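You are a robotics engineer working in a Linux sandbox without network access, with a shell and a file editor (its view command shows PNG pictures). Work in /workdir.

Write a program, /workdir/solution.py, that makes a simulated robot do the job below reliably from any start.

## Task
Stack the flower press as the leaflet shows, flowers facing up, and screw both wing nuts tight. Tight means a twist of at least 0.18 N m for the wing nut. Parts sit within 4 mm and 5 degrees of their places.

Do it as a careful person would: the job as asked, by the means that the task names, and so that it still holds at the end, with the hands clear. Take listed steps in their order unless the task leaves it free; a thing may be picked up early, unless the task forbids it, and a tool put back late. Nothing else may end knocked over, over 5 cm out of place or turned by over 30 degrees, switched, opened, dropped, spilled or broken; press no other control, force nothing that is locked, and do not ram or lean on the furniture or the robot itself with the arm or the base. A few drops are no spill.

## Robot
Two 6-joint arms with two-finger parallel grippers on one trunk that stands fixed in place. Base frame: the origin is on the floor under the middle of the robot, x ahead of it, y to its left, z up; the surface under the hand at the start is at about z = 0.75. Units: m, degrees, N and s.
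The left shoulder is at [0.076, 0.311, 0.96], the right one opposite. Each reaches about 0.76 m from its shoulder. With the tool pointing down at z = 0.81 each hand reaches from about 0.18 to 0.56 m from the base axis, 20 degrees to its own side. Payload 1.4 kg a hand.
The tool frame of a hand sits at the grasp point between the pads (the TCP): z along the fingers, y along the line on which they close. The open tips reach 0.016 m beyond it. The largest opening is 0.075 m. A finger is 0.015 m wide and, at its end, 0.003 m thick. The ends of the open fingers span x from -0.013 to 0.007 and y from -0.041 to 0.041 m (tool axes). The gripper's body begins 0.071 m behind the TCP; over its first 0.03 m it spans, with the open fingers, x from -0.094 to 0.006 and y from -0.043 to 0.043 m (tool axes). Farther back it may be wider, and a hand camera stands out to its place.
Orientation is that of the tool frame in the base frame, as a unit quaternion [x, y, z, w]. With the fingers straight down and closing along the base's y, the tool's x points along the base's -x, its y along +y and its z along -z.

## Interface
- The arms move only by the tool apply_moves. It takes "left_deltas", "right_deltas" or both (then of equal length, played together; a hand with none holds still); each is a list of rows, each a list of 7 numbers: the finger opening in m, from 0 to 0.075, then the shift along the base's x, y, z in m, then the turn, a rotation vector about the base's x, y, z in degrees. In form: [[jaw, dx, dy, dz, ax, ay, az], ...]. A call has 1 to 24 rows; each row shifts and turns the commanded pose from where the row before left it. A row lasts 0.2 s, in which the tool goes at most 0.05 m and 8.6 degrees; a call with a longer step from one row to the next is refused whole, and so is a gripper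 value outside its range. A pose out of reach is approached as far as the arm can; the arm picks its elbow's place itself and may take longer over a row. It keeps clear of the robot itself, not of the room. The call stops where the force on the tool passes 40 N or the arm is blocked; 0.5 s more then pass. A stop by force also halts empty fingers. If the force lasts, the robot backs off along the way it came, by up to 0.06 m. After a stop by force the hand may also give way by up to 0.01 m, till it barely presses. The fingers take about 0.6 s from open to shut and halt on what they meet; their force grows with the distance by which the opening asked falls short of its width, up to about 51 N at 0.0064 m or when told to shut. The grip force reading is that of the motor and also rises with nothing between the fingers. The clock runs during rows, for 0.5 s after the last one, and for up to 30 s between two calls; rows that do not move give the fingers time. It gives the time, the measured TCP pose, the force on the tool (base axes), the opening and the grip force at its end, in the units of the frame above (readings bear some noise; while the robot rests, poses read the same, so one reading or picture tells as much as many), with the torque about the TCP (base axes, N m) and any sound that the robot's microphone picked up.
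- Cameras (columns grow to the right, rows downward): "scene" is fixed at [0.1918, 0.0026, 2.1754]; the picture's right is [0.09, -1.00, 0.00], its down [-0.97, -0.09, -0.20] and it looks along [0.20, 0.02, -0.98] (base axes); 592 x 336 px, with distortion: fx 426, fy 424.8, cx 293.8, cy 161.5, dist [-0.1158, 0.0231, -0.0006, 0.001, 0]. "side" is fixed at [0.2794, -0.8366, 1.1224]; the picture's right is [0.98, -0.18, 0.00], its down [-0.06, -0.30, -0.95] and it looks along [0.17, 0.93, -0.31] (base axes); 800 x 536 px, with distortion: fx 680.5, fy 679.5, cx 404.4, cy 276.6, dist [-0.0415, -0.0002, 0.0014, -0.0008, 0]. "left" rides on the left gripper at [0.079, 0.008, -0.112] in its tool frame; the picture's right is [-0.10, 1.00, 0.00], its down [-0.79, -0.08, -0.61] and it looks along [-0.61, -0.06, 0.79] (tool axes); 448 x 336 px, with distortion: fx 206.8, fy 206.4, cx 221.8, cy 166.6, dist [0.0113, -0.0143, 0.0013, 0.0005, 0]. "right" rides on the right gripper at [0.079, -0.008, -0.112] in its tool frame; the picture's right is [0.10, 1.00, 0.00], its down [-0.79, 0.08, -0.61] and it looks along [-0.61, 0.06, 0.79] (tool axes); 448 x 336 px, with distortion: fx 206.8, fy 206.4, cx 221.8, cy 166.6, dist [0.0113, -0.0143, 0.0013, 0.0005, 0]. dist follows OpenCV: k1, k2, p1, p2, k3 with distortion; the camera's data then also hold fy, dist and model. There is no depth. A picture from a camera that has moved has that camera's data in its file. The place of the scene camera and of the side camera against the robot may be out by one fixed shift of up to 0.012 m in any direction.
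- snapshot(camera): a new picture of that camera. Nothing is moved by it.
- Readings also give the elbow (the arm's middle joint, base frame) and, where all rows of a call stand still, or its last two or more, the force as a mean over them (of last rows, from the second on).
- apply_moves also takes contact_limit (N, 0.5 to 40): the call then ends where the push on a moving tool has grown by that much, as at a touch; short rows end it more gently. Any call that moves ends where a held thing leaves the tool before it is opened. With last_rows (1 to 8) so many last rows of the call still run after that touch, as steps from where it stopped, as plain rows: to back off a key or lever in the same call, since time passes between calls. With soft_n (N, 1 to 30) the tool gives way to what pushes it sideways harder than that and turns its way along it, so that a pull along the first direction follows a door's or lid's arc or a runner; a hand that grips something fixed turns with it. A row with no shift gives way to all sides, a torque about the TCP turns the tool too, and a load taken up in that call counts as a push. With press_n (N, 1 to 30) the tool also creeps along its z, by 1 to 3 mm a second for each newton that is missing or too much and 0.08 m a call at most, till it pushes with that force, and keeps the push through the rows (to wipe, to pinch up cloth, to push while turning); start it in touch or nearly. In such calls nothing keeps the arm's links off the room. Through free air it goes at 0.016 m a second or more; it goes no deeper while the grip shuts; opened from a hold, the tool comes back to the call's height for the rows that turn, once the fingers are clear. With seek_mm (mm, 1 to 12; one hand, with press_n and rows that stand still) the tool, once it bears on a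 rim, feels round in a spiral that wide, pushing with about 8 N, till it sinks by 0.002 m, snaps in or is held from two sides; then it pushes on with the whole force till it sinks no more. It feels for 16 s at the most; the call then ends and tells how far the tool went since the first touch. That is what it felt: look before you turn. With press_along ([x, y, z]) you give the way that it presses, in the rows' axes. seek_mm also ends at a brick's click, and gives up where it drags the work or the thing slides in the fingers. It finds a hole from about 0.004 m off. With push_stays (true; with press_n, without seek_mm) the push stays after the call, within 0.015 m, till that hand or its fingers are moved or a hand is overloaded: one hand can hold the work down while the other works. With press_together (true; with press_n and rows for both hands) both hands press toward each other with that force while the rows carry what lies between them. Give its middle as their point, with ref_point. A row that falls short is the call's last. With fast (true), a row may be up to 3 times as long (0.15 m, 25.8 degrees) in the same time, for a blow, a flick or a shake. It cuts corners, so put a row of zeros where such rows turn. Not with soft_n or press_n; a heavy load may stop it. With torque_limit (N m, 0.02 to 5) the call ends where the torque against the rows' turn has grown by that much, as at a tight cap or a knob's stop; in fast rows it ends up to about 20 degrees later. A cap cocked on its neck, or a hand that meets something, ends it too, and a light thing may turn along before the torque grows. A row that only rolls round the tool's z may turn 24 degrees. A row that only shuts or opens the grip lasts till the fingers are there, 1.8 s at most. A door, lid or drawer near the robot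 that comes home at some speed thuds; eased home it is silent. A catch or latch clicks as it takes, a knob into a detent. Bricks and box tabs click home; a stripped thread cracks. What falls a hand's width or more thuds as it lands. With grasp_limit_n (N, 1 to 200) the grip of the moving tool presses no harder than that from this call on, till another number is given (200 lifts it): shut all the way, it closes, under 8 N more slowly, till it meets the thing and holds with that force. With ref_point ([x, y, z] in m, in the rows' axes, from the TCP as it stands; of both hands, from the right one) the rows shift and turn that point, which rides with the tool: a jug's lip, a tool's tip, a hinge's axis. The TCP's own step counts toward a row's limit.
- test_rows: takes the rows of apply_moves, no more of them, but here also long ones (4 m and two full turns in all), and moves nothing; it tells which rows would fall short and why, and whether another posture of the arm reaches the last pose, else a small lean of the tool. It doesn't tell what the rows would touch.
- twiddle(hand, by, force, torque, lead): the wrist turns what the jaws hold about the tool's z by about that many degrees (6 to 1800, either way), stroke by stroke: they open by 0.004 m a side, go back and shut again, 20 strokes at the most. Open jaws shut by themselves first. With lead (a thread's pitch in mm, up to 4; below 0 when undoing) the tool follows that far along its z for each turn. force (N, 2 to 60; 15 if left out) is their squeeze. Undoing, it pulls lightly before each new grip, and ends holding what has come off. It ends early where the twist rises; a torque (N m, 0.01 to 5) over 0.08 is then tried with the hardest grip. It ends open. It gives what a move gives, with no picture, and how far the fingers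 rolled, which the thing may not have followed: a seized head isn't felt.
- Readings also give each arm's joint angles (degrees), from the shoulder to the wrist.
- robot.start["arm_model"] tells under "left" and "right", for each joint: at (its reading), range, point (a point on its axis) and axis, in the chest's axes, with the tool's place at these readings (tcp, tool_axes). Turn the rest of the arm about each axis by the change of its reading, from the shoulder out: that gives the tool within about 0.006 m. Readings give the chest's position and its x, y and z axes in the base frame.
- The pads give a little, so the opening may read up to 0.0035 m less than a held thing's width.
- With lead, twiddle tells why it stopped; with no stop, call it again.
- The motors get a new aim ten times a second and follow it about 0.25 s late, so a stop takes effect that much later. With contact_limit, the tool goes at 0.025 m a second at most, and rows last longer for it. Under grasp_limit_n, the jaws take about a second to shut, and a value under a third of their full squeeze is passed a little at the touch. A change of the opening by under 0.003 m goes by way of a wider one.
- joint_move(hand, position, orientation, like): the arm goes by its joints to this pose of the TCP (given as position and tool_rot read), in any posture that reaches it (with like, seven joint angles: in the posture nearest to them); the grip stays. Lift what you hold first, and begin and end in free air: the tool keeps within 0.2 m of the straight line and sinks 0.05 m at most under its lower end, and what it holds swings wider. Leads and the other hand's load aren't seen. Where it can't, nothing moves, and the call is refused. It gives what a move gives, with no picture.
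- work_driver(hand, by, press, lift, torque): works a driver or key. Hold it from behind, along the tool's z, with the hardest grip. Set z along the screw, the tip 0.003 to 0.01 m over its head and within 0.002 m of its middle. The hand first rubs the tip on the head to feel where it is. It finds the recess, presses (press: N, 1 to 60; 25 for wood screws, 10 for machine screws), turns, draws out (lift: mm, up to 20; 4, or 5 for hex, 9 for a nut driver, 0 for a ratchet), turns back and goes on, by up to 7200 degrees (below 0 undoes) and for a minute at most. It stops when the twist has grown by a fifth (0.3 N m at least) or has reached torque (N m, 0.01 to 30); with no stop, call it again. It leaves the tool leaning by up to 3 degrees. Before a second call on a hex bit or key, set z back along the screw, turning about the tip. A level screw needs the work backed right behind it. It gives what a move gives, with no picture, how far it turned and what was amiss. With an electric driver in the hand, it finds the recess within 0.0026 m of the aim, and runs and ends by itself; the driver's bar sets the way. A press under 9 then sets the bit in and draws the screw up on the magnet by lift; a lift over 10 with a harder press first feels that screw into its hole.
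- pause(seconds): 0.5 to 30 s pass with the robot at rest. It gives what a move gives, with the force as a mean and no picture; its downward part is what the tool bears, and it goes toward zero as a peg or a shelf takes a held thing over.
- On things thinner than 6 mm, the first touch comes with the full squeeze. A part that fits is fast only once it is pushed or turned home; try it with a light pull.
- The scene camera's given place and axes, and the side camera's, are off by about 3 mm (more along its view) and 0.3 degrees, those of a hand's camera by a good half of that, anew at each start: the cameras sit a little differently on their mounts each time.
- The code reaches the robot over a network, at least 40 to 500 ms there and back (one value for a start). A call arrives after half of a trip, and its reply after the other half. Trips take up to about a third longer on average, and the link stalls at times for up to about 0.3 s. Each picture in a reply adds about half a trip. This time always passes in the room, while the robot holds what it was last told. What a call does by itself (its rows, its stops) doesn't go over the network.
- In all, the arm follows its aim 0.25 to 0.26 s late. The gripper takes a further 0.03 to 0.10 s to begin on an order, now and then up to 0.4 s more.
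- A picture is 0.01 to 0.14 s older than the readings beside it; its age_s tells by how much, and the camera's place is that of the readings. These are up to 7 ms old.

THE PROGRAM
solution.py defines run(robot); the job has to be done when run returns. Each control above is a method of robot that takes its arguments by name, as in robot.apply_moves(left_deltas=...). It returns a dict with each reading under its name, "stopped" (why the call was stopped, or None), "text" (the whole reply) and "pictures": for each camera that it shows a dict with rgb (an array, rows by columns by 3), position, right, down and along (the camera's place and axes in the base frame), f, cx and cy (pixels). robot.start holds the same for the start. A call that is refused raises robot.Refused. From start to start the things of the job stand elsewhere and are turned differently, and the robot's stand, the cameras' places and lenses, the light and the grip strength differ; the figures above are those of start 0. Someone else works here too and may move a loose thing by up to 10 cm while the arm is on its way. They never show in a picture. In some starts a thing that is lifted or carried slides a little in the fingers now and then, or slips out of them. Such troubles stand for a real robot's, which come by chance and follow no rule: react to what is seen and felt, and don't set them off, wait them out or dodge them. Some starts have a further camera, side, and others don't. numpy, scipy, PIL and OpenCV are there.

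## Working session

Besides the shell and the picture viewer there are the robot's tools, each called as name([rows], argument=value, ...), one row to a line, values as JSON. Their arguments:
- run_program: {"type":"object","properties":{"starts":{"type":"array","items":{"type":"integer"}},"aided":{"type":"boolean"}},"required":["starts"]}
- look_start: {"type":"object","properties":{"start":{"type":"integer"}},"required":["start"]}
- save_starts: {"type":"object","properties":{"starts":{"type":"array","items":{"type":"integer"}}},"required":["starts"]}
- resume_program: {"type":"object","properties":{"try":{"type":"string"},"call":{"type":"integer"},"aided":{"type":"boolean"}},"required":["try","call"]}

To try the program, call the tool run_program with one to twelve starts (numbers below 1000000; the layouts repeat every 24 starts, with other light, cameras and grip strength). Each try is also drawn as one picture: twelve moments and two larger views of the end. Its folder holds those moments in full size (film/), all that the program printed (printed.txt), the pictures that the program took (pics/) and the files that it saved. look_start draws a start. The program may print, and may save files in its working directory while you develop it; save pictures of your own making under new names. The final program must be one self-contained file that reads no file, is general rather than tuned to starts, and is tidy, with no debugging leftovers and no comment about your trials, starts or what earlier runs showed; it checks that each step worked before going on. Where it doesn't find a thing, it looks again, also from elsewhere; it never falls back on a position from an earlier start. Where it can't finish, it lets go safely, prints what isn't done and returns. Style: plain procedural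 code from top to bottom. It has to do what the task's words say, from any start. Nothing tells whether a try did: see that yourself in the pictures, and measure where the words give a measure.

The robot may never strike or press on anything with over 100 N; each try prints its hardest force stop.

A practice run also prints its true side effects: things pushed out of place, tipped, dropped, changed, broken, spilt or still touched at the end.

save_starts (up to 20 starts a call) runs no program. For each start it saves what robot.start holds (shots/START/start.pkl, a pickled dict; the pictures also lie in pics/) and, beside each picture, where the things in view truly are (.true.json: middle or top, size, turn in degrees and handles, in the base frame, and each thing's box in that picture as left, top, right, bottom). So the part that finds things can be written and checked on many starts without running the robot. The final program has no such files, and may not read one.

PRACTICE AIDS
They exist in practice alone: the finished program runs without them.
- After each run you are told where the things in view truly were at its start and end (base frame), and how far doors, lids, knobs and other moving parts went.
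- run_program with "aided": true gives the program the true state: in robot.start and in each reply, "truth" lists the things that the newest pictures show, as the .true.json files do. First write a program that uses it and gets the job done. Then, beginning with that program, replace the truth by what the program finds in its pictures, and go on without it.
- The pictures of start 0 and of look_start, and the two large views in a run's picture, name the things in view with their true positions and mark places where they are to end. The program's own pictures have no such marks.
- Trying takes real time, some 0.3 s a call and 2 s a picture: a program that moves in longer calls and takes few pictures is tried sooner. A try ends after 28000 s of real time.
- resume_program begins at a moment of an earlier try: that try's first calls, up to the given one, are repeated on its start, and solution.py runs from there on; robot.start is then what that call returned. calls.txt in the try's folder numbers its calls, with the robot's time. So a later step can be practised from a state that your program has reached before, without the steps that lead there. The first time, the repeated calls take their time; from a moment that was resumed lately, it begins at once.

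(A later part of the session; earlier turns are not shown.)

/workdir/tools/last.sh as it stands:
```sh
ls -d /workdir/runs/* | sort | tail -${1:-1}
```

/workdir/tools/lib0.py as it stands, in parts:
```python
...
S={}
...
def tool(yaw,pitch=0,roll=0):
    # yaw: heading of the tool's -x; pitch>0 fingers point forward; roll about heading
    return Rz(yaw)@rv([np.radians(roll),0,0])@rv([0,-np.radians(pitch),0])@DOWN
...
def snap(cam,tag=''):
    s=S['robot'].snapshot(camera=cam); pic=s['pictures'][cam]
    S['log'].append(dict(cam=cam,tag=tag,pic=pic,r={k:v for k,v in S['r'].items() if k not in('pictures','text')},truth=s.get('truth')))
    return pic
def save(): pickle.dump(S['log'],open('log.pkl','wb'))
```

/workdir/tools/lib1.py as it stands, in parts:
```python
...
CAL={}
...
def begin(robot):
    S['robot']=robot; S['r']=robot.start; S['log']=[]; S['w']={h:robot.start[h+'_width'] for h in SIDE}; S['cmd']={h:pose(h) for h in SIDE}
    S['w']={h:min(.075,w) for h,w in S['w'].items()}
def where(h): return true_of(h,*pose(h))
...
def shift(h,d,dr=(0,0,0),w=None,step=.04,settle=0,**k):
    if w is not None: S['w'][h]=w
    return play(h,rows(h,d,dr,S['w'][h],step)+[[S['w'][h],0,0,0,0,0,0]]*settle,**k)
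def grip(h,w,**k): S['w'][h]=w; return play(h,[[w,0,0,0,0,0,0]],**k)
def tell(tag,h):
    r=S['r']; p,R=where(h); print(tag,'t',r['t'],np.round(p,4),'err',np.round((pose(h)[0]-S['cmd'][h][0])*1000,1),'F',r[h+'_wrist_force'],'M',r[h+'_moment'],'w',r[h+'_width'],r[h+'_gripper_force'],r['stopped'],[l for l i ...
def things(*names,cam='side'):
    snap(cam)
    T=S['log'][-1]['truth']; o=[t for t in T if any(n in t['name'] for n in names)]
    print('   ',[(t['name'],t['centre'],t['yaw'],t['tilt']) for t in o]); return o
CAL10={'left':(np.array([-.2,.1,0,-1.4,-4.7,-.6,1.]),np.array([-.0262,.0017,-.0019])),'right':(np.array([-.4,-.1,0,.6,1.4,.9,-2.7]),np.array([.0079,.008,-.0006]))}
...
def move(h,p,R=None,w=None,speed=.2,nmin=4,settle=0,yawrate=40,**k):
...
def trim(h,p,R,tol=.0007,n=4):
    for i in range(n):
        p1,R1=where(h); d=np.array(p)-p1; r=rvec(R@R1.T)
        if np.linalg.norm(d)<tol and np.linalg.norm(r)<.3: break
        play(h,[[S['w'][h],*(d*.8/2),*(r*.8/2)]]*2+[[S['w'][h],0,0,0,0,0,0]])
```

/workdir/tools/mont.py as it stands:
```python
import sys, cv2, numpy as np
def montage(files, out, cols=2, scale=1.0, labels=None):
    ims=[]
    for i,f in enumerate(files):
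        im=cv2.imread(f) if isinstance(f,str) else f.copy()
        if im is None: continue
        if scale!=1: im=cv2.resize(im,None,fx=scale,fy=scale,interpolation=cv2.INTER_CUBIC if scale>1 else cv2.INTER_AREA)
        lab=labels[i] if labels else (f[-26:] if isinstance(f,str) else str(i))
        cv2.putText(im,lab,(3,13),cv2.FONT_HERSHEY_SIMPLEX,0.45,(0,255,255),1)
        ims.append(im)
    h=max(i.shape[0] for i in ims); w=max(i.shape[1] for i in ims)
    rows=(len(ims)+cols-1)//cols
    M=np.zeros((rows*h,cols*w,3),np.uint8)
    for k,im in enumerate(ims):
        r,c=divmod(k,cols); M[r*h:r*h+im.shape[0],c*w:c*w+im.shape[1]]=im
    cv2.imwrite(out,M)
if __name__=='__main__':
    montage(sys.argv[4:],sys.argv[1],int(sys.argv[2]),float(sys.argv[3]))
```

run_program(starts=[10], aided=true)

```text
start 10: the program ran to its end; ended at 126 s after 85 calls; force stops 0; side effects: pr nut0 is still touched; picture: runs/006_start10/film.png
truly, at the start (base frame, m): press base middle [0.6, 0.167, 0.778], turned -95.0 degrees; corrugated spacer middle [0.376, 0.398, 0.763], turned -87.0 degrees; pink flower blotter middle [0.461, -0.094, 0.763], turned -88.0 degrees; corrugated spacer middle [0.462, 0.403, 0.763], turned -87.0 degrees; yellow flower blotter middle [0.635, -0.087, 0.763], turned -88.0 degrees; corrugated spacer middle [0.549, 0.408, 0.763], turned -87.0 degrees; blue flower blotter middle [0.374, -0.097, 0.763], turned -88.0 degrees; corrugated spacer middle [0.636, 0.413, 0.763], turned -87.0 degrees; press board middle [0.44, -0.132, 0.77], turned 94.0 degrees; washer middle [0.38, 0.257, 0.764], turned -116.0 degrees; washer middle [0.357, 0.21, 0.764], turned -116.0 degrees; wing nut middle [0.417, 0.052, 0.758], turned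 34.0 degrees; wing nut middle [0.476, 0.09, 0.758], turned 167.0 degrees; washer rest middle [0.369, 0.233, 0.756], turned -116.0 degrees; drying rest middle [0.506, 0.405, 0.756], turned -87.0 degrees; drying rest middle [0.505, -0.092, 0.756], turned -88.0 degrees
truly, at the end (base frame, m): press base middle [0.526, 0.21, 0.778], turned -36.0 degrees; corrugated spacer middle [0.374, 0.398, 0.763], turned -87.0 degrees; pink flower blotter middle [0.461, -0.094, 0.763], turned -88.0 degrees; corrugated spacer middle [0.459, 0.409, 0.763], turned -90.0 degrees; yellow flower blotter middle [0.635, -0.087, 0.763], turned -88.0 degrees; corrugated spacer middle [0.549, 0.408, 0.763], turned -87.0 degrees; blue flower blotter middle [0.374, -0.097, 0.763], turned -88.0 degrees; corrugated spacer middle [0.625, 0.409, 0.763], turned -87.0 degrees; press board middle [0.44, -0.132, 0.77], turned 94.0 degrees; washer middle [0.38, 0.257, 0.764], turned -116.0 degrees; washer middle [0.357, 0.21, 0.764], turned -116.0 degrees; wing nut middle [0.456, 0.258, 0.817], turned 70.0 degrees; wing nut middle [0.476, 0.09, 0.758], turned 167.0 degrees; washer rest middle [0.369, 0.233, 0.756], turned -116.0 degrees; drying rest middle [0.506, 0.405, 0.756], turned -87.0 degrees; flower press leaflet middle [0.812, 0.167, 0.883], turned -90.0 degrees
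d spacer', [0.462, 0.403, 0.763], -87.0, 0), ('corrugated spacer', [0.549, 0.408, 0.763], -87.0, 0), ('corrugated spacer', [0.627, 0.41, 0.763], -87.0, 0), ('drying rest', [0.506, 0.405, 0.756], -87.0, 0)]
over t 34.4 [0.3744 0.4176 0.8346] err [-0.6 -0.4 -0.2] F [0.2, -0.1, -0.2] M [0.0, 0.0, 0.04] w 0.07 0.1 None []
over t 42.1 [0.3743 0.4179 0.786 ] err [-1.   0.2 -0. ] F [-0.9, -0.3, -0.3] M [-0.01, 0.0, 0.0] w 0.07 0.0 None []
at t 49.5 [0.3742 0.4177 0.7715] err [ 0.2 -0.1  2.4] F [-0.7, 0.1, 1.2] M [0.04, 0.04, 0.01] w 0.07 0.1 None []
grip t 51.6 [0.3747 0.4181 0.7713] err [0.7 0.3 2.3] F [0.1, -0.9, -0.7] M [0.0, 0.05, 0.02] w 0.0549 58.2 None []
lift t 53.6 [0.3734 0.4173 0.8389] err [-1.6 -0.6 -2.8] F [0.3, 0.7, -1.4] M [0.0, -0.05, 0.02] w 0.0549 58.3 None []
    [('corrugated spacer', [0.373, 0.397, 0.83], -87.0, 0), ('corrugated spacer', [0.462, 0.403, 0.763], -87.0, 0), ('corrugated spacer', [0.549, 0.408, 0.763], -87.0, 0), ('corrugated spacer', [0.625, 0.409, 0.763], -87.0, 0)]
hover t 57.4 [0.5007 0.2413 0.8531] err [0.7 1.2 3. ] F [-2.1, 0.8, -0.5] M [0.01, -0.02, -0.03] w 0.0549 58.6 None []
    [('corrugated spacer', [0.374, 0.398, 0.763], -87.0, 0), ('corrugated spacer', [0.462, 0.403, 0.763], -87.0, 0), ('corrugated spacer', [0.549, 0.408, 0.763], -87.0, 0), ('corrugated spacer', [0.625, 0.409, 0.763], -87.0, 0)]
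lifted t 84.0 [0.5969 0.2543 0.8001] err [-10.6   2.3 -18.6] F [-8.4, 1.2, -3.2] M [0.1, -0.02, 0.03] w 0.005 58.1 None []
    [('press base', [0.588, 0.169, 0.788], -95.0, 3)]
moved t 88.2 [0.4513 0.2525 0.8118] err [-8.8  2.5 -7.1] F [5.9, -0.6, -2.9] M [0.07, 0.24, -0.07] w 0.005 57.4 None []
    [('press base', [0.522, 0.21, 0.799], -36.0, 3)]
    [('press base', [0.526, 0.21, 0.778], -36.0, 0)]
    [('wing nut', [0.417, 0.052, 0.758], 34.0, 0), ('wing nut', [0.476, 0.09, 0.758], 167.0, 0)]
nut t 113.5 [0.4171 0.0526 0.7667] err [ 1.3 -0.7  2.2] F [-0.8, 0.4, -0.6] M [0.0, 0.03, 0.01] w 0.0127 58.0 None []
    [('wing nut', [0.416, 0.054, 0.833], 34.0, 1), ('wing nut', [0.476, 0.09, 0.758], 167.0, 0)]
nut up t 115.5 [0.4163 0.0526 0.8422] err [-0.7  0.6 -4.9] F [-1.1, 0.1, -1.3] M [-0.01, 0.0, 0.0] w 0.0127 57.4 None []
over bolt t 124.8 [0.4576 0.2602 0.8247] err [-0.2 -0.7  1. ] F [-2.3, -0.1, -0.4] M [0.01, 0.0, -0.01] w 0.0127 58.1 None []
    [('press base', [0.526, 0.21, 0.778], -36.0, 0), ('wing nut', [0.456, 0.258, 0.817], 70.0, 0), ('wing nut', [0.476, 0.09, 0.758], 167.0, 0)]
[0.45723356 0.25996175 0.821     ]
```

```bash
cd /workdir; R=$(bash tools/last.sh); cut -c1-330 $R/printed.txt; python3 tools/mont.py view/a.png 4 1 $(ls $R/pics/*left.png | tail -n +2); tail -3 $R/calls.txt
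```

```text
(array([-16.53255557,  50.26564233,   0.        ,  88.05400127,
         1.81203611,  86.44698901,  82.75637161]), np.float64(0.10468958448831328))
a t 5.5 [0.4486 0.3989 0.8821] err [-1.4 -1.   2.1] F [-1.1, -0.2, -0.9] M [-0.04, 0.04, 0.02] w 0.0749 0.0 None []
  pause t 6.8 [0.4486 0.3991 0.8821] err [-1.4 -0.9  2.1] F [-1.1, -0.7, -0.2] M [0.01, 0.0, 0.01] w 0.0749 0.0 None []
above t 9.8 [0.619  0.4131 0.8119] err [-1.  1.  2.] F [-2.9, -0.8, 1.0] M [0.0, 0.02, -0.01] w 0.0001 43.7 None []
  pause t 11.1 [0.619  0.4132 0.8121] err [-1.   1.1  2.2] F [-1.1, -0.6, 0.0] M [-0.04, 0.03, -0.04] w 0.0001 44.1 None []
    [('corrugated spacer', [0.376, 0.398, 0.763], -87.0, 0), ('corrugated spacer', [0.462, 0.403, 0.763], -87.0, 0), ('corrugated spacer', [0.549, 0.408, 0.763], -87.0, 0), ('corrugated spacer', [0.636, 0.413, 0.763], -87.0, 0)]
touch t 14.1 [0.6197 0.413  0.778 ] err [-0.3  1.   3.1] F [-7.2, -2.2, 2.7] M [-0.01, 0.06, -0.01] w 0.0001 43.8 None []
press t 16.0 [0.6248 0.4146 0.7775] err [ 5.4  2.7 11.9] F [-2.5, -0.5, 2.3] M [0.01, 0.1, -0.02] w 0.0001 43.8 None []
drag t 18.2 [0.6068 0.4127 0.7773] err [12.7  2.  11.2] F [1.8, 0.3, -0.2] M [0.01, -0.1, 0.05] w 0.0001 43.4 None []
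    [('corrugated spacer', [0.376, 0.398, 0.763], -87.0, 0), ('corrugated spacer', [0.462, 0.403, 0.763], -87.0, 0), ('corrugated spacer', [0.549, 0.408, 0.763], -87.0, 0), ('corrugated spacer', [0.627, 0.41, 0.763], -87.0, 0), ('drying rest', [0.506, 0.405, 0.756], -87.0, 0)]
over t 34.4 [0.3744 0.4176 0.8346] err [-0.6 -0.4 -0.2] F [0.2, -0.1, -0.2] M [0.0, 0.0, 0.04] w 0.07 0.1 None []
over t 42.1 [0.3743 0.4179 0.786 ] err [-1.   0.2 -0. ] F [-0.9, -0.3, -0.3] M [-0.01, 0.0, 0.0] w 0.07 0.0 None []
at t 49.5 [0.3742 0.4177 0.7715] err [ 0.2 -0.1  2.4] F [-0.7, 0.1, 1.2] M [0.04, 0.04, 0.01] w 0.07 0.1 None []
grip t 51.6 [0.3747 0.4181 0.7713] err [0.7 0.3 2.3] F [0.1, -0.9, -0.7] M [0.0, 0.05, 0.02] w 0.0549 58.2 None []
lift t 53.6 [0.3734 0.4173 0.8389] err [-1.6 -0.6 -2.8] F [0.3, 0.7, -1.4] M [0.0, -0.05, 0.02] w 0.0549 58.3 None []
    [('corrugated spacer', [0.373, 0.397, 0.83], -87.0, 0), ('corrugated spacer', [0.462, 0.403, 0.763], -87.0, 0), ('corrugated spacer', [0.549, 0.408, 0.763], -87.0, 0), ('corrugated spacer', [0.625, 0.409, 0.763], -87.0, 0)]
hover t 57.4 [0.5007 0.2413 0.8531] err [0.7 1.2 3. ] F [-2.1, 0.8, -0.5] M [0.01, -0.02, -0.03] w 0.0549 58.6 None []
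    [('corrugated spacer', [0.374, 0.398, 0.763], -87.0, 0), ('corrugated spacer', [0.462, 0.403, 0.763], -87.0, 0), ('corrugated spacer', [0.549, 0.408, 0.763], -87.0, 0), ('corrugated spacer', [0.625, 0.409, 0.763], -87.0, 0)]
lifted t 84.0 [0.5969 0.2543 0.8001] err [-10.6   2.3 -18.6] F [-8.4, 1.2, -3.2] M [0.1, -0.02, 0.03] w 0.005 58.1 None []
    [('press base', [0.588, 0.169, 0.788], -95.0, 3)]
moved t 88.2 [0.4513 0.2525 0.8118] err [-8.8  2.5 -7.1] F [5.9, -0.6, -2.9] M [0.07, 0.24, -0.07] w 0.005 57.4 None []
    [('press base', [0.522, 0.21, 0.799], -36.0, 3)]
    [('press base', [0.526, 0.21, 0.778], -36.0, 0)]
    [('wing nut', [0.417, 0.052, 0.758], 34.0, 0), ('wing nut', [0.476, 0.09, 0.758], 167.0, 0)]
nut t 113.5 [0.4171 0.0526 0.7667] err [ 1.3 -0.7  2.2] F [-0.8, 0.4, -0.6] M [0.0, 0.03, 0.01] w 0.0127 58.0 None []
    [('wing nut', [0.416, 0.054, 0.833], 34.0, 1), ('wing nut', [0.476, 0.09, 0.758], 167.0, 0)]
nut up t 115.5 [0.4163 0.0526 0.8422] err [-0.7  0.6 -4.9] F [-1.1, 0.1, -1.3] M [-0.01, 0.0, 0.0] w 0.0127 57.4 None []
over bolt t 124.8 [0.4576 0.2602 0.8247] err [-0.2 -0.7  1. ] F [-2.3, -0.1, -0.4] M [0.01, 0.0, -0.01] w 0.0127 58.1 None []
    [('press base', [0.526, 0.21, 0.778], -36.0, 0), ('wing nut', [0.456, 0.258, 0.817], 70.0, 0), ('wing nut', [0.476, 0.09, 0.758], 167.0, 0)]
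[0.45723356 0.25996175 0.821     ]
83 124.8 s apply_moves
84 125.0 s snapshot
85 125.4 s snapshot
```

View /workdir/view/a.png

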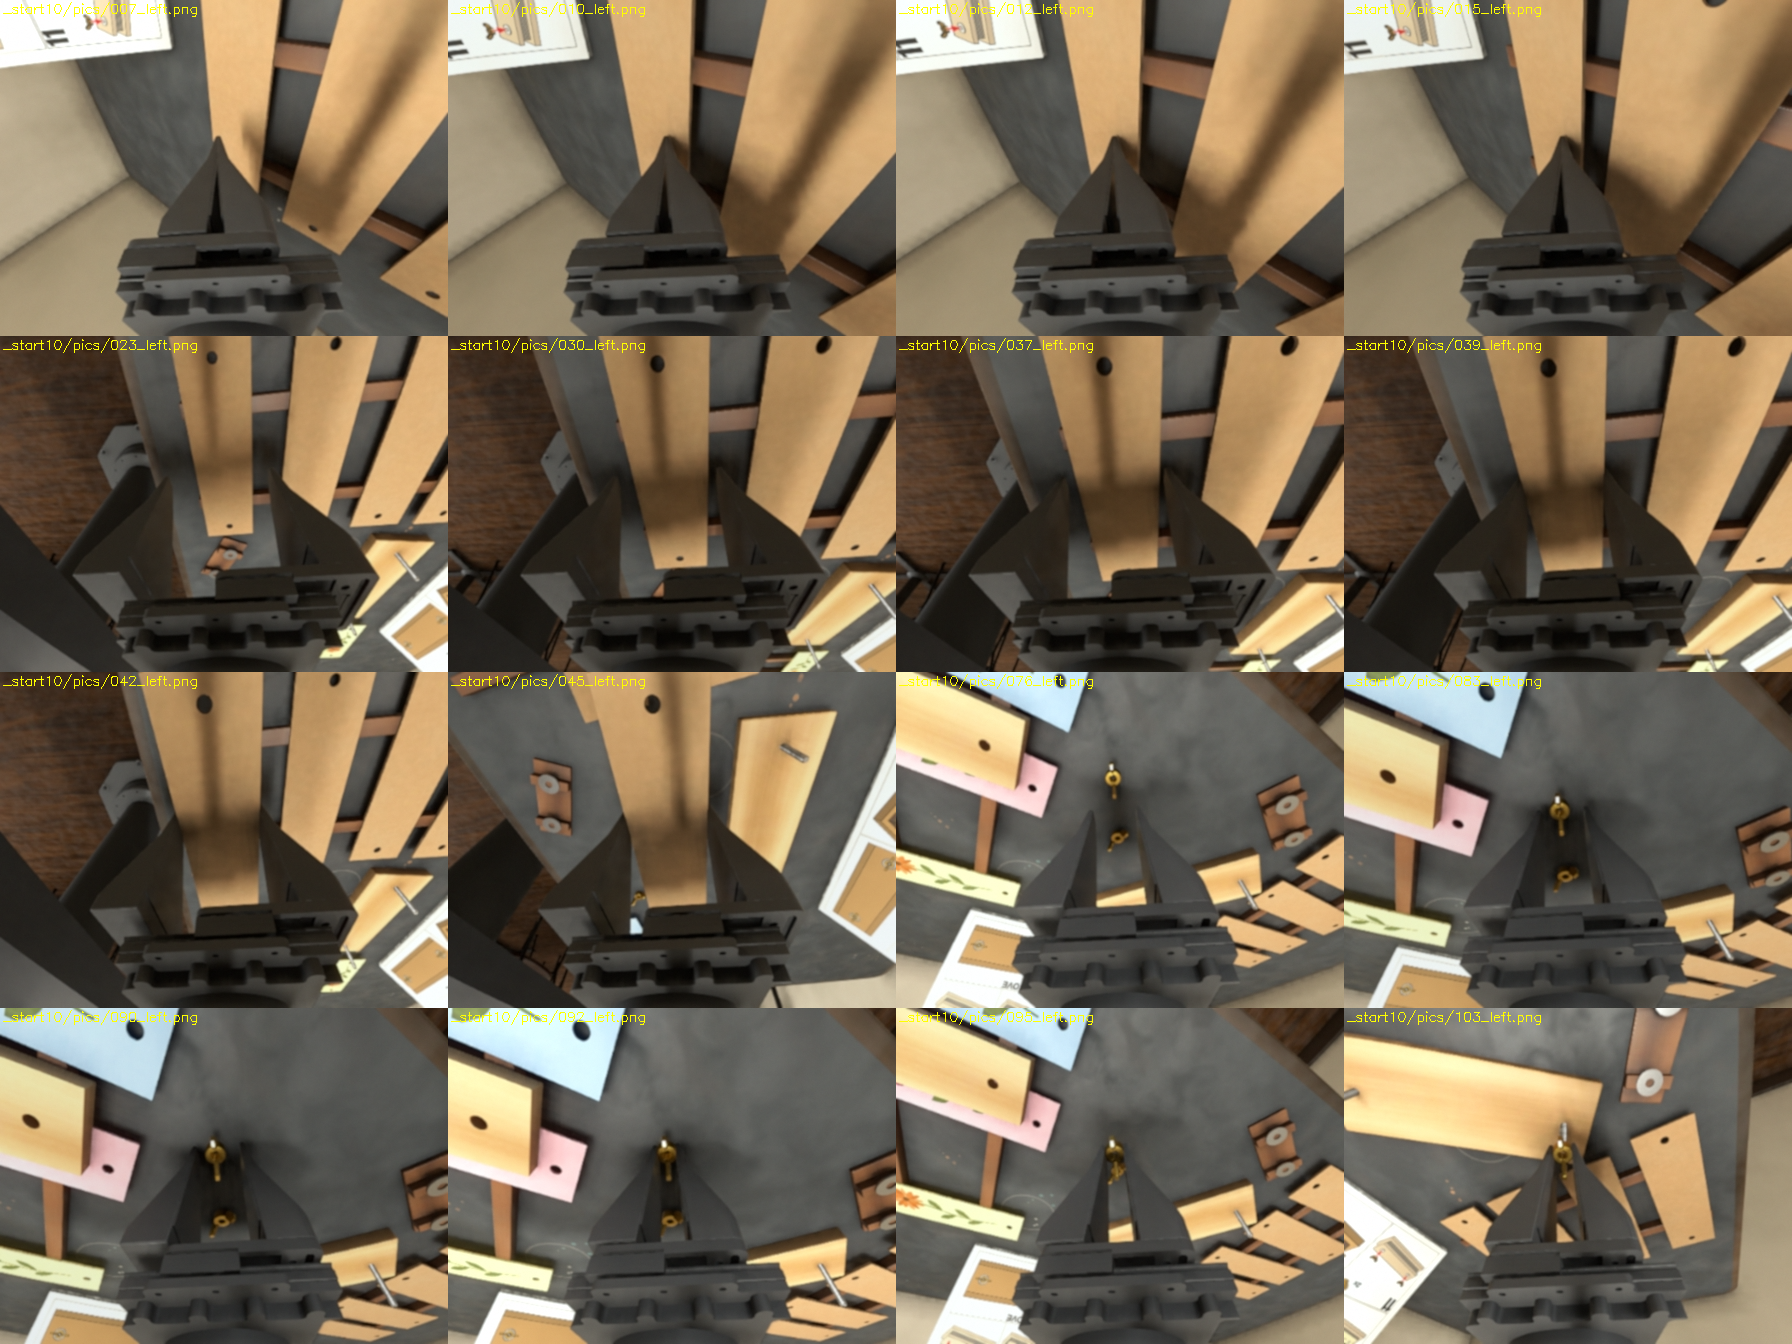

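```bash
cd /workdir; cat > solution.py <<'EOF'
import sys; sys.path.insert(0,'/workdir/tools')
from lib1 import *
def extra():
    print('      ',[l for l in S['r']['text'].split('\n') if not l.startswith(('left_','right_','chest','t:','truth'))])
def run(robot):
    begin(robot); CAL.update(CAL10); h='left'; S['w'][h]=0
    B=np.array([.4575,.2605,.821]); R=tool(70)
    trim(h,B+[0,0,.002],R); tell('a',h); things('nut','base')
    move(h,B-[0,0,.006],R,speed=.02,settle=1); tell('down',h); extra(); things('nut','base')
    move(h,B-[0,0,.012],R,speed=.02,settle=1); tell('down',h); extra(); things('nut','base'); snap(h)
    for a in (25,-20,-65,-110):
        move(h,B-[0,0,.012],tool(a),settle=1); tell('turn %d'%a,h); extra(); things('nut','base')
    snap(h)
    move(h,B-[0,0,.002],tool(-110),settle=1); tell('ease',h)
    grip(h,.045); things('nut','base'); snap(h)
    move(h,B-[0,0,.001],tool(70),settle=1); things('nut','base'); snap(h)
    trim(h,B-[0,0,.002],R)
    S['r']=robot.twiddle(hand=h,by=720,lead=1.0,torque=.25); tell('twiddle',h); extra(); things('nut','base'); snap(h)
    S['r']=robot.twiddle(hand=h,by=720,lead=1.0,torque=.25); tell('twiddle',h); extra(); things('nut','base'); snap(h)
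    save()
EOF
```

```text
(no output)
```

resume_program(try="006_start10", call=83, aided=true)

```text
start 10: the program ran to its end; ended at 229 s after 34 calls; force stops 0; side effects: pr nut0 is still touched; picture: runs/007_start10/film.png
truly, at the start (base frame, m): press base middle [0.6, 0.167, 0.778], turned -95.0 degrees; corrugated spacer middle [0.376, 0.398, 0.763], turned -87.0 degrees; pink flower blotter middle [0.461, -0.094, 0.763], turned -88.0 degrees; corrugated spacer middle [0.462, 0.403, 0.763], turned -87.0 degrees; yellow flower blotter middle [0.635, -0.087, 0.763], turned -88.0 degrees; corrugated spacer middle [0.549, 0.408, 0.763], turned -87.0 degrees; blue flower blotter middle [0.374, -0.097, 0.763], turned -88.0 degrees; corrugated spacer middle [0.636, 0.413, 0.763], turned -87.0 degrees; press board middle [0.44, -0.132, 0.77], turned 94.0 degrees; washer middle [0.38, 0.257, 0.764], turned -116.0 degrees; washer middle [0.357, 0.21, 0.764], turned -116.0 degrees; wing nut middle [0.417, 0.052, 0.758], turned 34.0 degrees; wing nut middle [0.476, 0.09, 0.758], turned 167.0 degrees; washer rest middle [0.369, 0.233, 0.756], turned -116.0 degrees; drying rest middle [0.506, 0.405, 0.756], turned -87.0 degrees; drying rest middle [0.505, -0.092, 0.756], turned -88.0 degrees
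truly, at the end (base frame, m): press base middle [0.522, 0.216, 0.778], turned -40.0 degrees; corrugated spacer middle [0.374, 0.399, 0.763], turned -87.0 degrees; pink flower blotter middle [0.461, -0.094, 0.763], turned -88.0 degrees; corrugated spacer middle [0.459, 0.417, 0.763], turned -90.0 degrees; yellow flower blotter middle [0.635, -0.087, 0.763], turned -88.0 degrees; corrugated spacer middle [0.549, 0.408, 0.763], turned -87.0 degrees; blue flower blotter middle [0.374, -0.097, 0.763], turned -88.0 degrees; corrugated spacer middle [0.625, 0.409, 0.763], turned -87.0 degrees; press board middle [0.44, -0.132, 0.77], turned 94.0 degrees; washer middle [0.38, 0.257, 0.764], turned -116.0 degrees; washer middle [0.357, 0.21, 0.764], turned -116.0 degrees; wing nut middle [0.457, 0.27, 0.81], turned 50.0 degrees; wing nut middle [0.476, 0.09, 0.758], turned 167.0 degrees; washer rest middle [0.369, 0.233, 0.756], turned -116.0 degrees; drying rest middle [0.506, 0.405, 0.756], turned -87.0 degrees; drying rest middle [0.505, -0.092, 0.756], turned -88.0 degrees
 [ 1.3 -1.3  9.2] F [-1.0, -0.8, 3.1] M [0.14, 0.06, 0.06] w 0.0127 58.0 None []
       ["left joints allow a turn about the tool's z of: [150.0, -90.0]"]
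    [('press base', [0.526, 0.209, 0.778], -35.0, 0), ('wing nut', [0.456, 0.258, 0.811], 26.0, 0), ('wing nut', [0.476, 0.09, 0.758], 167.0, 0)]
turn -20 t 139.1 [0.4581 0.2597 0.8188] err [ 0.7 -0.9  9.6] F [6.1, -0.5, 3.5] M [-0.13, 0.0, 0.14] w 0.0127 58.1 None []
       ["left joints allow a turn about the tool's z of: [100.0, -130.0]"]
    [('press base', [0.524, 0.209, 0.778], -36.0, 0), ('wing nut', [0.455, 0.259, 0.811], -20.0, 0), ('wing nut', [0.476, 0.09, 0.758], 167.0, 0)]
turn -65 t 142.7 [0.4576 0.2581 0.8179] err [ 0.2 -2.4  8.7] F [2.1, -0.9, 5.3] M [-0.07, 0.08, 0.03] w 0.0127 58.2 None []
       ["left joints allow a turn about the tool's z of: [60.0, -180.0]"]
    [('press base', [0.524, 0.209, 0.778], -36.0, 0), ('wing nut', [0.456, 0.259, 0.81], -64.0, 0), ('wing nut', [0.476, 0.09, 0.758], 167.0, 0)]
turn -110 t 146.3 [0.4569 0.2586 0.8175] err [-0.5 -1.8  8.2] F [1.7, -0.9, 4.8] M [-0.09, 0.18, 0.03] w 0.0127 58.5 None []
       ["left joints allow a turn about the tool's z of: [10.0, -220.0]"]
    [('press base', [0.524, 0.209, 0.778], -36.0, 0), ('wing nut', [0.456, 0.259, 0.81], -110.0, 0), ('wing nut', [0.476, 0.09, 0.758], 167.0, 0)]
ease t 148.9 [0.4567 0.2572 0.8176] err [-0.8 -3.1 -1.5] F [-2.3, 0.5, -0.2] M [-0.04, 0.02, 0.0] w 0.0127 57.8 None []
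    [('press base', [0.524, 0.209, 0.778], -36.0, 0), ('wing nut', [0.456, 0.259, 0.81], -110.0, 0), ('wing nut', [0.476, 0.09, 0.758], 167.0, 0)]
    [('press base', [0.524, 0.209, 0.778], -36.0, 0), ('wing nut', [0.456, 0.259, 0.81], -110.0, 0), ('wing nut', [0.476, 0.09, 0.758], 167.0, 0)]
twiddle t 199.6 [0.4513 0.2582 0.809 ] err [ -6.5   2.6 -16.6] F [-0.7, 1.1, 0.5] M [-0.03, -0.02, -0.05] w 0.0022 17.1 the grip shut on nothing []
       ['fingers rolled: 170.0', 'strokes: 2', 'stopped: the grip shut on nothing']
    [('press base', [0.523, 0.215, 0.778], -40.0, 0), ('wing nut', [0.458, 0.269, 0.81], 53.0, 0), ('wing nut', [0.476, 0.09, 0.758], 167.0, 0)]
twiddle t 227.7 [0.4469 0.2557 0.8016] err [-10.9   0.4 -23.7] F [-0.2, 0.4, 0.3] M [0.01, -0.06, -0.04] w 0.0011 39.2 the grip shut on nothing []
       ['fingers rolled: 1.0', 'strokes: 1', 'stopped: the grip shut on nothing']
    [('press base', [0.522, 0.216, 0.778], -40.0, 0), ('wing nut', [0.457, 0.27, 0.81], 50.0, 0), ('wing nut', [0.476, 0.09, 0.758], 167.0, 0)]
```

```bash
cd /workdir; R=$(bash tools/last.sh); head -12 $R/printed.txt | cut -c1-330 ; python3 tools/mont.py view/a.png 4 1 $(ls $R/pics/*left.png | tail -n 6)
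```

```text
a t 127.1 [0.4573 0.2604 0.8226] err [-0.3 -0.7  1.5] F [0.6, 0.5, 1.3] M [0.05, 0.02, 0.0] w 0.0127 58.0 None []
    [('press base', [0.526, 0.209, 0.778], -35.0, 0), ('wing nut', [0.456, 0.258, 0.815], 69.0, 0), ('wing nut', [0.476, 0.09, 0.758], 167.0, 0)]
down t 129.3 [0.4586 0.2602 0.8182] err [ 1.2 -0.3  3.2] F [0.6, -0.4, 1.1] M [0.16, 0.17, -0.02] w 0.0127 57.9 None []
       ["left joints allow a turn about the tool's z of: [190.0, -40.0]"]
    [('press base', [0.526, 0.209, 0.778], -35.0, 0), ('wing nut', [0.456, 0.258, 0.811], 69.0, 0), ('wing nut', [0.476, 0.09, 0.758], 167.0, 0)]
down t 131.5 [0.4586 0.2602 0.8182] err [ 1.3 -0.3  9.1] F [0.6, -0.3, 4.1] M [0.1, 0.07, -0.01] w 0.0127 57.7 None []
       ["left joints allow a turn about the tool's z of: [190.0, -40.0]"]
    [('press base', [0.526, 0.209, 0.778], -35.0, 0), ('wing nut', [0.456, 0.258, 0.811], 69.0, 0), ('wing nut', [0.476, 0.09, 0.758], 167.0, 0)]
turn 25 t 135.5 [0.4587 0.2593 0.8184] err [ 1.3 -1.3  9.2] F [-1.0, -0.8, 3.1] M [0.14, 0.06, 0.06] w 0.0127 58.0 None []
       ["left joints allow a turn about the tool's z of: [150.0, -90.0]"]
    [('press base', [0.526, 0.209, 0.778], -35.0, 0), ('wing nut', [0.456, 0.258, 0.811], 26.0, 0), ('wing nut', [0.476, 0.09, 0.758], 167.0, 0)]
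turn -20 t 139.1 [0.4581 0.2597 0.8188] err [ 0.7 -0.9  9.6] F [6.1, -0.5, 3.5] M [-0.13, 0.0, 0.14] w 0.0127 58.1 None []
```

```bash
cd /workdir; sed -n 52,60p runs/006_start10/calls.txt; cat > solution.py <<'EOF'
import sys; sys.path.insert(0,'/workdir/tools')
from lib1 import *
def tr():
    snap('side'); T=S['log'][-1]['truth']
    b=[t for t in T if 'base' in t['name']][0]; s=[t for t in T if 'spacer' in t['name']]; s=max(s,key=lambda t:t['centre'][2])
    return b['centre'][:2],b['yaw'],s['centre'],s['yaw'],s['tilt']
def run(robot):
    begin(robot); CAL.update(CAL10); h='left'
    R=tool(-87); c=np.array([.374,.398,.765]); x=R[:,0]
    move(h,c+x*.014+[0,0,.09],R,w=.07); p=c+x*.014+[0,0,.007]
    move(h,p+[0,0,.01],R,speed=.1); trim(h,p+[0,0,.01],R); move(h,p,R,speed=.1); trim(h,p,R); grip(h,0)
    move(h,p+[0,0,.07],R); print(tr())
    R=tool(-35.7); x=R[:,0]; y=R[:,1]; B=np.array([.526,.2098,.805+.003+.007])+x*.014
    for dx,dy in ((0,0),(0,1.5),(0,2.5),(0,3.5),(0,-1.5),(0,-2.5),(0,-3.5),(1.5,0),(2.5,0),(3.5,0),(-1.5,0),(-2.5,0),(-3.5,0)):
        P=B+(x*dx+y*dy)*1e-3
        move(h,P+[0,0,.004],R); trim(h,P+[0,0,.004],R,tol=.0005); a=tr(); snap(h)
        shift(h,[0,0,-.018],step=.002,settle=1); b=tr(); snap(h); print((dx,dy),a,'->',b); tell('   ',h)
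        move(h,where(h)[0]*[1,1,0]+[0,0,B[2]+.012],R,speed=.05)
        b=tr(); B[:2]=np.array(b[0])+x[:2]*.014
    save()
EOF
```

```text
52 84.3 s snapshot
53 88.2 s apply_moves
54 88.5 s snapshot
55 90.2 s apply_moves
56 91.4 s apply_moves
57 93.0 s apply_moves
58 93.2 s snapshot
59 93.6 s snapshot
60 96.8 s apply_moves
```

resume_program(try="006_start10", call=57, aided=true)

```text
start 10: the program crashed; ended at 213 s after 90 calls; force stops 0; side effects: pr card0 is still touched; picture: runs/008_start10/film.png
truly, at the start (base frame, m): press base middle [0.6, 0.167, 0.778], turned -95.0 degrees; corrugated spacer middle [0.376, 0.398, 0.763], turned -87.0 degrees; pink flower blotter middle [0.461, -0.094, 0.763], turned -88.0 degrees; corrugated spacer middle [0.462, 0.403, 0.763], turned -87.0 degrees; yellow flower blotter middle [0.635, -0.087, 0.763], turned -88.0 degrees; corrugated spacer middle [0.549, 0.408, 0.763], turned -87.0 degrees; blue flower blotter middle [0.374, -0.097, 0.763], turned -88.0 degrees; corrugated spacer middle [0.636, 0.413, 0.763], turned -87.0 degrees; press board middle [0.44, -0.132, 0.77], turned 94.0 degrees; washer middle [0.38, 0.257, 0.764], turned -116.0 degrees; washer middle [0.357, 0.21, 0.764], turned -116.0 degrees; wing nut middle [0.417, 0.052, 0.758], turned 34.0 degrees; wing nut middle [0.476, 0.09, 0.758], turned 167.0 degrees; washer rest middle [0.369, 0.233, 0.756], turned -116.0 degrees; drying rest middle [0.506, 0.405, 0.756], turned -87.0 degrees; drying rest middle [0.505, -0.092, 0.756], turned -88.0 degrees
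truly, at the end (base frame, m): press base middle [0.68, 0.252, 0.778], turned -33.0 degrees; corrugated spacer middle [0.492, 0.262, 0.779], turned -35.0 degrees; pink flower blotter middle [0.461, -0.094, 0.763], turned -88.0 degrees; corrugated spacer middle [0.459, 0.409, 0.763], turned -90.0 degrees; yellow flower blotter middle [0.635, -0.087, 0.763], turned -88.0 degrees; corrugated spacer middle [0.551, 0.425, 0.763], turned -76.0 degrees; blue flower blotter middle [0.374, -0.097, 0.763], turned -88.0 degrees; corrugated spacer middle [0.636, 0.428, 0.763], turned -69.0 degrees; press board middle [0.44, -0.132, 0.77], turned 94.0 degrees; washer middle [0.38, 0.257, 0.764], turned -116.0 degrees; washer middle [0.357, 0.21, 0.764], turned -116.0 degrees; wing nut middle [0.417, 0.052, 0.758], turned 34.0 degrees; wing nut middle [0.476, 0.09, 0.758], turned 167.0 degrees; washer rest middle [0.369, 0.233, 0.756], turned -116.0 degrees; drying rest middle [0.506, 0.405, 0.756], turned -87.0 degrees; drying rest middle [0.505, -0.092, 0.756], turned -88.0 degrees
left [0.58544756 0.2015311  0.82883369] -0.07619526076334449
!! out of reach left [0.58463053 0.20222689 0.82781385] -0.07440681894238921
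!! out of reach left [0.58418152 0.20260926 0.8272534 ] -0.07342336479176237
!! out of reach left [0.58400515 0.20275946 0.82703325] -0.07303693980798409
!! out of reach left [0.58397852 0.20278215 0.827     ] -0.07297857527273577
!! out of reach left [0.66200901 0.25759346 0.76568574] -0.0003366733958293233
!! out of reach left [0.6624166  0.25743942 0.76699643] -0.003313381647730429
!! out of reach left [0.66334472 0.25708863 0.76998096] -0.010374513044564937
!! out of reach left [0.66482834 0.2565279  0.77475181] -0.022382228368567958
!! out of reach left [0.66678944 0.2557867  0.78105811] -0.03938846875007873
!! out of reach left [0.66906932 0.25492503 0.78838949] -0.0604482885080736
!! out of reach left [0.67146083 0.25402116 0.79607985] -0.08365856496735657
!! out of reach left [0.67374071 0.25315948 0.80341123] -0.10652198758807208
!! out of reach left [0.67570182 0.25241828 0.80971752] -0.12653349027024285
!! out of reach left [0.67718543 0.25185755 0.81448837] -0.14176797119430895
!! out of reach left [0.67811355 0.25150677 0.81747291] -0.15130256476093518
!! out of reach left [0.67852114 0.25135272 0.8187836 ] -0.1554850678623324
!! out of reach left [0.67858844 0.25132728 0.819     ] -0.15617519502089794
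Traceback (most recent call last):
  File "solution.py", line 16, in run
    move(h,P+[0,0,.004],R); trim(h,P+[0,0,.004],R,tol=.0005); a=tr(); snap(h)
                            ~~~~^^^^^^^^^^^^^^^^^^^^^^^^^^^^
  File "/workdir/tools/lib1.py", line 72, in trim
    play(h,[[S['w'][h],*(d*.8/2),*(r*.8/2)]]*2+[[S['w'][h],0,0,0,0,0,0]])
    ~~~~^^^^^^^^^^^^^^^^^^^^^^^^^^^^^^^^^^^^^^^^^^^^^^^^^^^^^^^^^^^^^^^^^
  File "/workdir/tools/lib1.py", line 26, in play
    S['r']=S['robot'].apply_moves(**{h+'_deltas':[[float(x) for x in r] for r in rs[i:i+24]]},**k)
           ~~~~~~~~~~~~~~~~~~~~~~^^^^^^^^^^^^^^^^^^^^^^^^^^^^^^^^^^^^^^^^^^^^^^^^^^^^^^^^^^^^^^^^^
Refused: row 1 steps farther than a row can; nothing moved
```

```bash
cd /workdir; R=$(bash tools/last.sh); head -14 $R/printed.txt | cut -c1-230 ; python3 tools/mont.py view/a.png 4 1 $(ls $R/pics/*left.png | tail -n 26 | head -8)
```

```text
([0.526, 0.209], -35.0, [0.373, 0.398, 0.834], -86.0, 1)
!! out of reach left [0.51405935 0.21875389 0.81909298] -0.0010106523462375394
!! out of reach left [0.51463083 0.21796958 0.819     ] -0.0017630240466804947
(0, 0) ([0.526, 0.209], -35.0, [0.498, 0.218, 0.808], -35.0, 1) -> ([0.526, 0.209], -35.0, [0.494, 0.219, 0.802], -35.0, 5)
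    t 130.8 [0.5054 0.2199 0.8154] err [-13.2   2.8   7.6] F [-9.5, 1.5, 6.5] M [0.1, 0.02, -0.04] w 0.055 58.0 None []
(0, 1.5) ([0.53, 0.206], -35.0, [0.481, 0.221, 0.804], -35.0, 4) -> ([0.53, 0.206], -35.0, [0.499, 0.218, 0.802], -35.0, 5)
    t 144.4 [0.5053 0.221  0.8145] err [-17.6   2.3  -0.1] F [-10.6, 1.7, 2.4] M [0.04, 0.01, 0.03] w 0.055 58.2 None []
!! out of reach left [0.51270471 0.21911253 0.823     ] -0.00048290073913836995
!! out of reach left [0.51856076 0.21759578 0.81982812] -0.005771518626476957
!! out of reach left [0.52008968 0.21719979 0.819     ] -0.007158166958679657
(0, 2.5) ([0.536, 0.203], -34.0, [0.493, 0.218, 0.804], -36.0, 4) -> ([0.536, 0.203], -34.0, [0.494, 0.218, 0.802], -35.0, 7)
    t 157.4 [0.5026 0.221  0.8146] err [-31.3   5.7   8.7] F [1.7, -0.4, 7.4] M [0.13, 0.21, 0.02] w 0.055 57.9 None []
!! out of reach left [0.53298623 0.2161306  0.8084993 ] -0.02394039238344281
!! out of reach left [0.53227969 0.21624321 0.8089297 ] -0.023166868528600615
```

View /workdir/view/a.png

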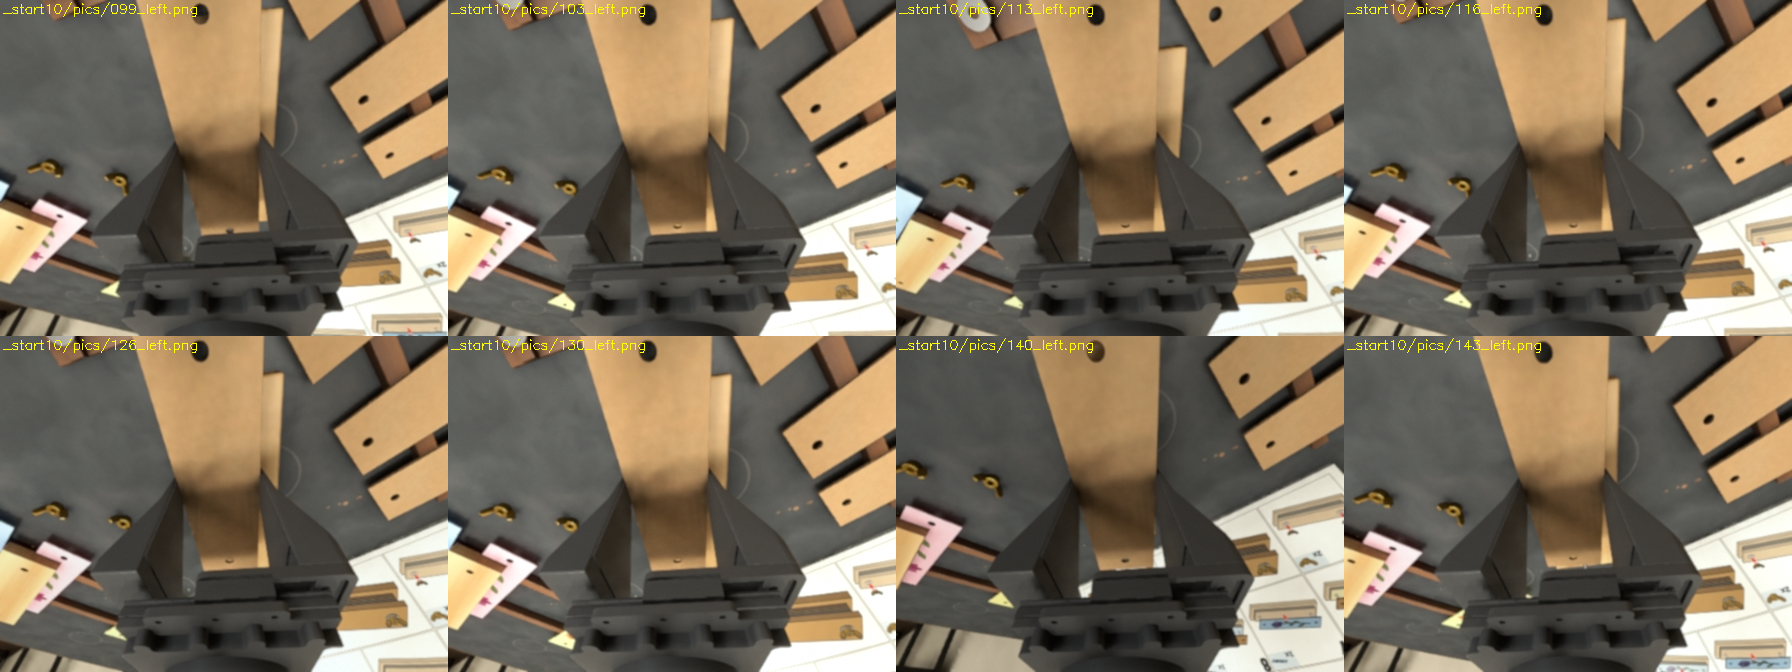

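```bash
cd /workdir; cat > solution.py <<'EOF'
import sys; sys.path.insert(0,'/workdir/tools')
from lib1 import *
def tr():
    snap('side'); T=S['log'][-1]['truth']
    b=[t for t in T if 'base' in t['name']][0]; s=[t for t in T if 'spacer' in t['name']]; s=max(s,key=lambda t:t['centre'][2])
    return b['centre'][:2],b['yaw'],s['centre'],s['yaw'],s['tilt']
def run(robot):
    begin(robot); CAL.update(CAL10); h='left'; off=.03
    R=tool(-87,18); c=np.array([.374,.398,.765]); x=tool(-87)[:,0]
    move(h,c+x*off+[0,0,.09],R,w=.07); p=c+x*off+[0,0,.006]
    move(h,p+[0,0,.01],R,speed=.1); trim(h,p+[0,0,.01],R); move(h,p,R,speed=.1); trim(h,p,R); grip(h,0)
    move(h,p+[0,0,.07],R); print(tr())
    R=tool(-35.4,18); x,y=tool(-35.4)[:,:2].T; B=np.array([.526,.2095,.805+.003+.006])+x*off
    for dx,dy in ((0,0),(0,1.5),(0,3),(0,-1.5),(0,-3),(1.5,0),(3,0),(-1.5,0),(-3,0)):
        P=B+(x*dx+y*dy)*1e-3
        move(h,P+[0,0,.006],R); trim(h,P+[0,0,.006],R,tol=.0005); a=tr(); snap(h)
        shift(h,[0,0,-.02],step=.002,settle=1); b=tr(); snap(h); print((dx,dy),a,'->',b); tell('   ',h)
        shift(h,[0,0,.03],step=.003)
        b=tr(); B[:2]=np.array(b[0])+x[:2]*off
    save()
EOF
```

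```text
(no output)
```

resume_program(try="006_start10", call=57, aided=true)

```text
start 10: the program ran to its end; ended at 251 s after 121 calls; force stops 0; side effects: pr card0 is still touched; picture: runs/009_start10/film.png
truly, at the start (base frame, m): press base middle [0.6, 0.167, 0.778], turned -95.0 degrees; corrugated spacer middle [0.376, 0.398, 0.763], turned -87.0 degrees; pink flower blotter middle [0.461, -0.094, 0.763], turned -88.0 degrees; corrugated spacer middle [0.462, 0.403, 0.763], turned -87.0 degrees; yellow flower blotter middle [0.635, -0.087, 0.763], turned -88.0 degrees; corrugated spacer middle [0.549, 0.408, 0.763], turned -87.0 degrees; blue flower blotter middle [0.374, -0.097, 0.763], turned -88.0 degrees; corrugated spacer middle [0.636, 0.413, 0.763], turned -87.0 degrees; press board middle [0.44, -0.132, 0.77], turned 94.0 degrees; washer middle [0.38, 0.257, 0.764], turned -116.0 degrees; washer middle [0.357, 0.21, 0.764], turned -116.0 degrees; wing nut middle [0.417, 0.052, 0.758], turned 34.0 degrees; wing nut middle [0.476, 0.09, 0.758], turned 167.0 degrees; washer rest middle [0.369, 0.233, 0.756], turned -116.0 degrees; drying rest middle [0.506, 0.405, 0.756], turned -87.0 degrees; drying rest middle [0.505, -0.092, 0.756], turned -88.0 degrees
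truly, at the end (base frame, m): press base middle [0.524, 0.21, 0.778], turned -35.0 degrees; corrugated spacer middle [0.521, 0.21, 0.814], turned -35.0 degrees; pink flower blotter middle [0.461, -0.094, 0.763], turned -88.0 degrees; corrugated spacer middle [0.459, 0.409, 0.763], turned -90.0 degrees; yellow flower blotter middle [0.635, -0.087, 0.763], turned -88.0 degrees; corrugated spacer middle [0.549, 0.408, 0.763], turned -87.0 degrees; blue flower blotter middle [0.374, -0.097, 0.763], turned -88.0 degrees; corrugated spacer middle [0.625, 0.409, 0.763], turned -87.0 degrees; press board middle [0.44, -0.132, 0.77], turned 94.0 degrees; washer middle [0.38, 0.257, 0.764], turned -116.0 degrees; washer middle [0.357, 0.21, 0.764], turned -116.0 degrees; wing nut middle [0.417, 0.052, 0.758], turned 34.0 degrees; wing nut middle [0.476, 0.09, 0.758], turned 167.0 degrees; washer rest middle [0.369, 0.233, 0.756], turned -116.0 degrees; drying rest middle [0.506, 0.405, 0.756], turned -87.0 degrees; flower press leaflet middle [0.812, 0.167, 0.883], turned -90.0 degrees
([0.526, 0.209], -35.0, [0.372, 0.398, 0.834], -86.0, 1)
(0, 0) ([0.526, 0.209], -35.0, [0.52, 0.213, 0.811], -35.0, 1) -> ([0.526, 0.209], -35.0, [0.523, 0.212, 0.807], -35.0, 0)
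    t 128.0 [0.5034 0.2266 0.8135] err [ 3.8 -3.  19.3] F [-0.1, 0.6, 5.9] M [0.04, 0.09, -0.01] w 0.0549 58.1 None []
(0, 1.5) ([0.526, 0.209], -35.0, [0.522, 0.212, 0.812], -35.0, 1) -> ([0.526, 0.209], -35.0, [0.524, 0.212, 0.807], -35.0, 0)
    t 142.8 [0.5046 0.2274 0.8136] err [ 4.6 -3.7 21.4] F [0.7, -0.7, 6.9] M [0.05, 0.09, -0.03] w 0.0549 58.0 None []
(0, 3) ([0.526, 0.209], -35.0, [0.522, 0.214, 0.812], -35.0, 1) -> ([0.526, 0.209], -35.0, [0.524, 0.214, 0.807], -35.0, 0)
    t 157.6 [0.5047 0.2296 0.8136] err [ 2.8 -2.9 16.8] F [0.3, 0.0, 6.4] M [0.04, 0.11, -0.03] w 0.0549 57.2 None []
(0, -1.5) ([0.527, 0.209], -35.0, [0.521, 0.211, 0.812], -35.0, 1) -> ([0.527, 0.209], -35.0, [0.524, 0.21, 0.807], -35.0, 0)
    t 172.4 [0.5045 0.2257 0.8136] err [ 4.8 -2.3 20.8] F [0.9, -0.3, 7.5] M [0.11, 0.07, -0.02] w 0.0549 58.5 None []
(0, -3) ([0.527, 0.209], -35.0, [0.52, 0.21, 0.812], -35.0, 1) -> ([0.527, 0.209], -35.0, [0.523, 0.209, 0.807], -35.0, 0)
    t 187.3 [0.5034 0.2233 0.8136] err [ 2.7 -2.5 15. ] F [0.8, 0.1, 3.6] M [0.15, 0.17, 0.01] w 0.0549 57.6 None []
(1.5, 0) ([0.527, 0.209], -35.0, [0.521, 0.212, 0.812], -35.0, 1) -> ([0.527, 0.209], -35.0, [0.524, 0.212, 0.807], -35.0, 0)
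    t 202.1 [0.5049 0.2275 0.8135] err [ 4.8 -3.8 19.5] F [1.5, -0.7, 5.8] M [0.1, 0.1, 0.0] w 0.0549 57.7 None []
(3, 0) ([0.527, 0.209], -35.0, [0.519, 0.213, 0.812], -35.0, 1) -> ([0.527, 0.209], -35.0, [0.522, 0.212, 0.807], -35.0, 0)
    t 217.0 [0.5026 0.2274 0.8135] err [ 3.8 -3.7 17.9] F [-1.1, 0.5, 5.8] M [0.02, 0.07, -0.02] w 0.0549 58.2 None []
(-1.5, 0) ([0.527, 0.209], -35.0, [0.523, 0.212, 0.811], -35.0, 1) -> ([0.527, 0.209], -35.0, [0.528, 0.211, 0.806], -35.0, 1)
    t 231.8 [0.5091 0.2249 0.8127] err [ 6.2 -3.2 17. ] F [-0.5, -0.1, 3.3] M [-0.1, -0.1, 0.0] w 0.0549 58.0 None []
(-3, 0) ([0.527, 0.209], -35.0, [0.524, 0.21, 0.812], -35.0, 1) -> ([0.527, 0.209], -35.0, [0.526, 0.21, 0.795], -35.0, 1)
    t 246.6 [0.5066 0.2238 0.8023] err [ 3.6 -3.   9.2] F [0.9, -0.8, 0.6] M [0.02, 0.06, 0.01] w 0.0549 57.9 None []
```

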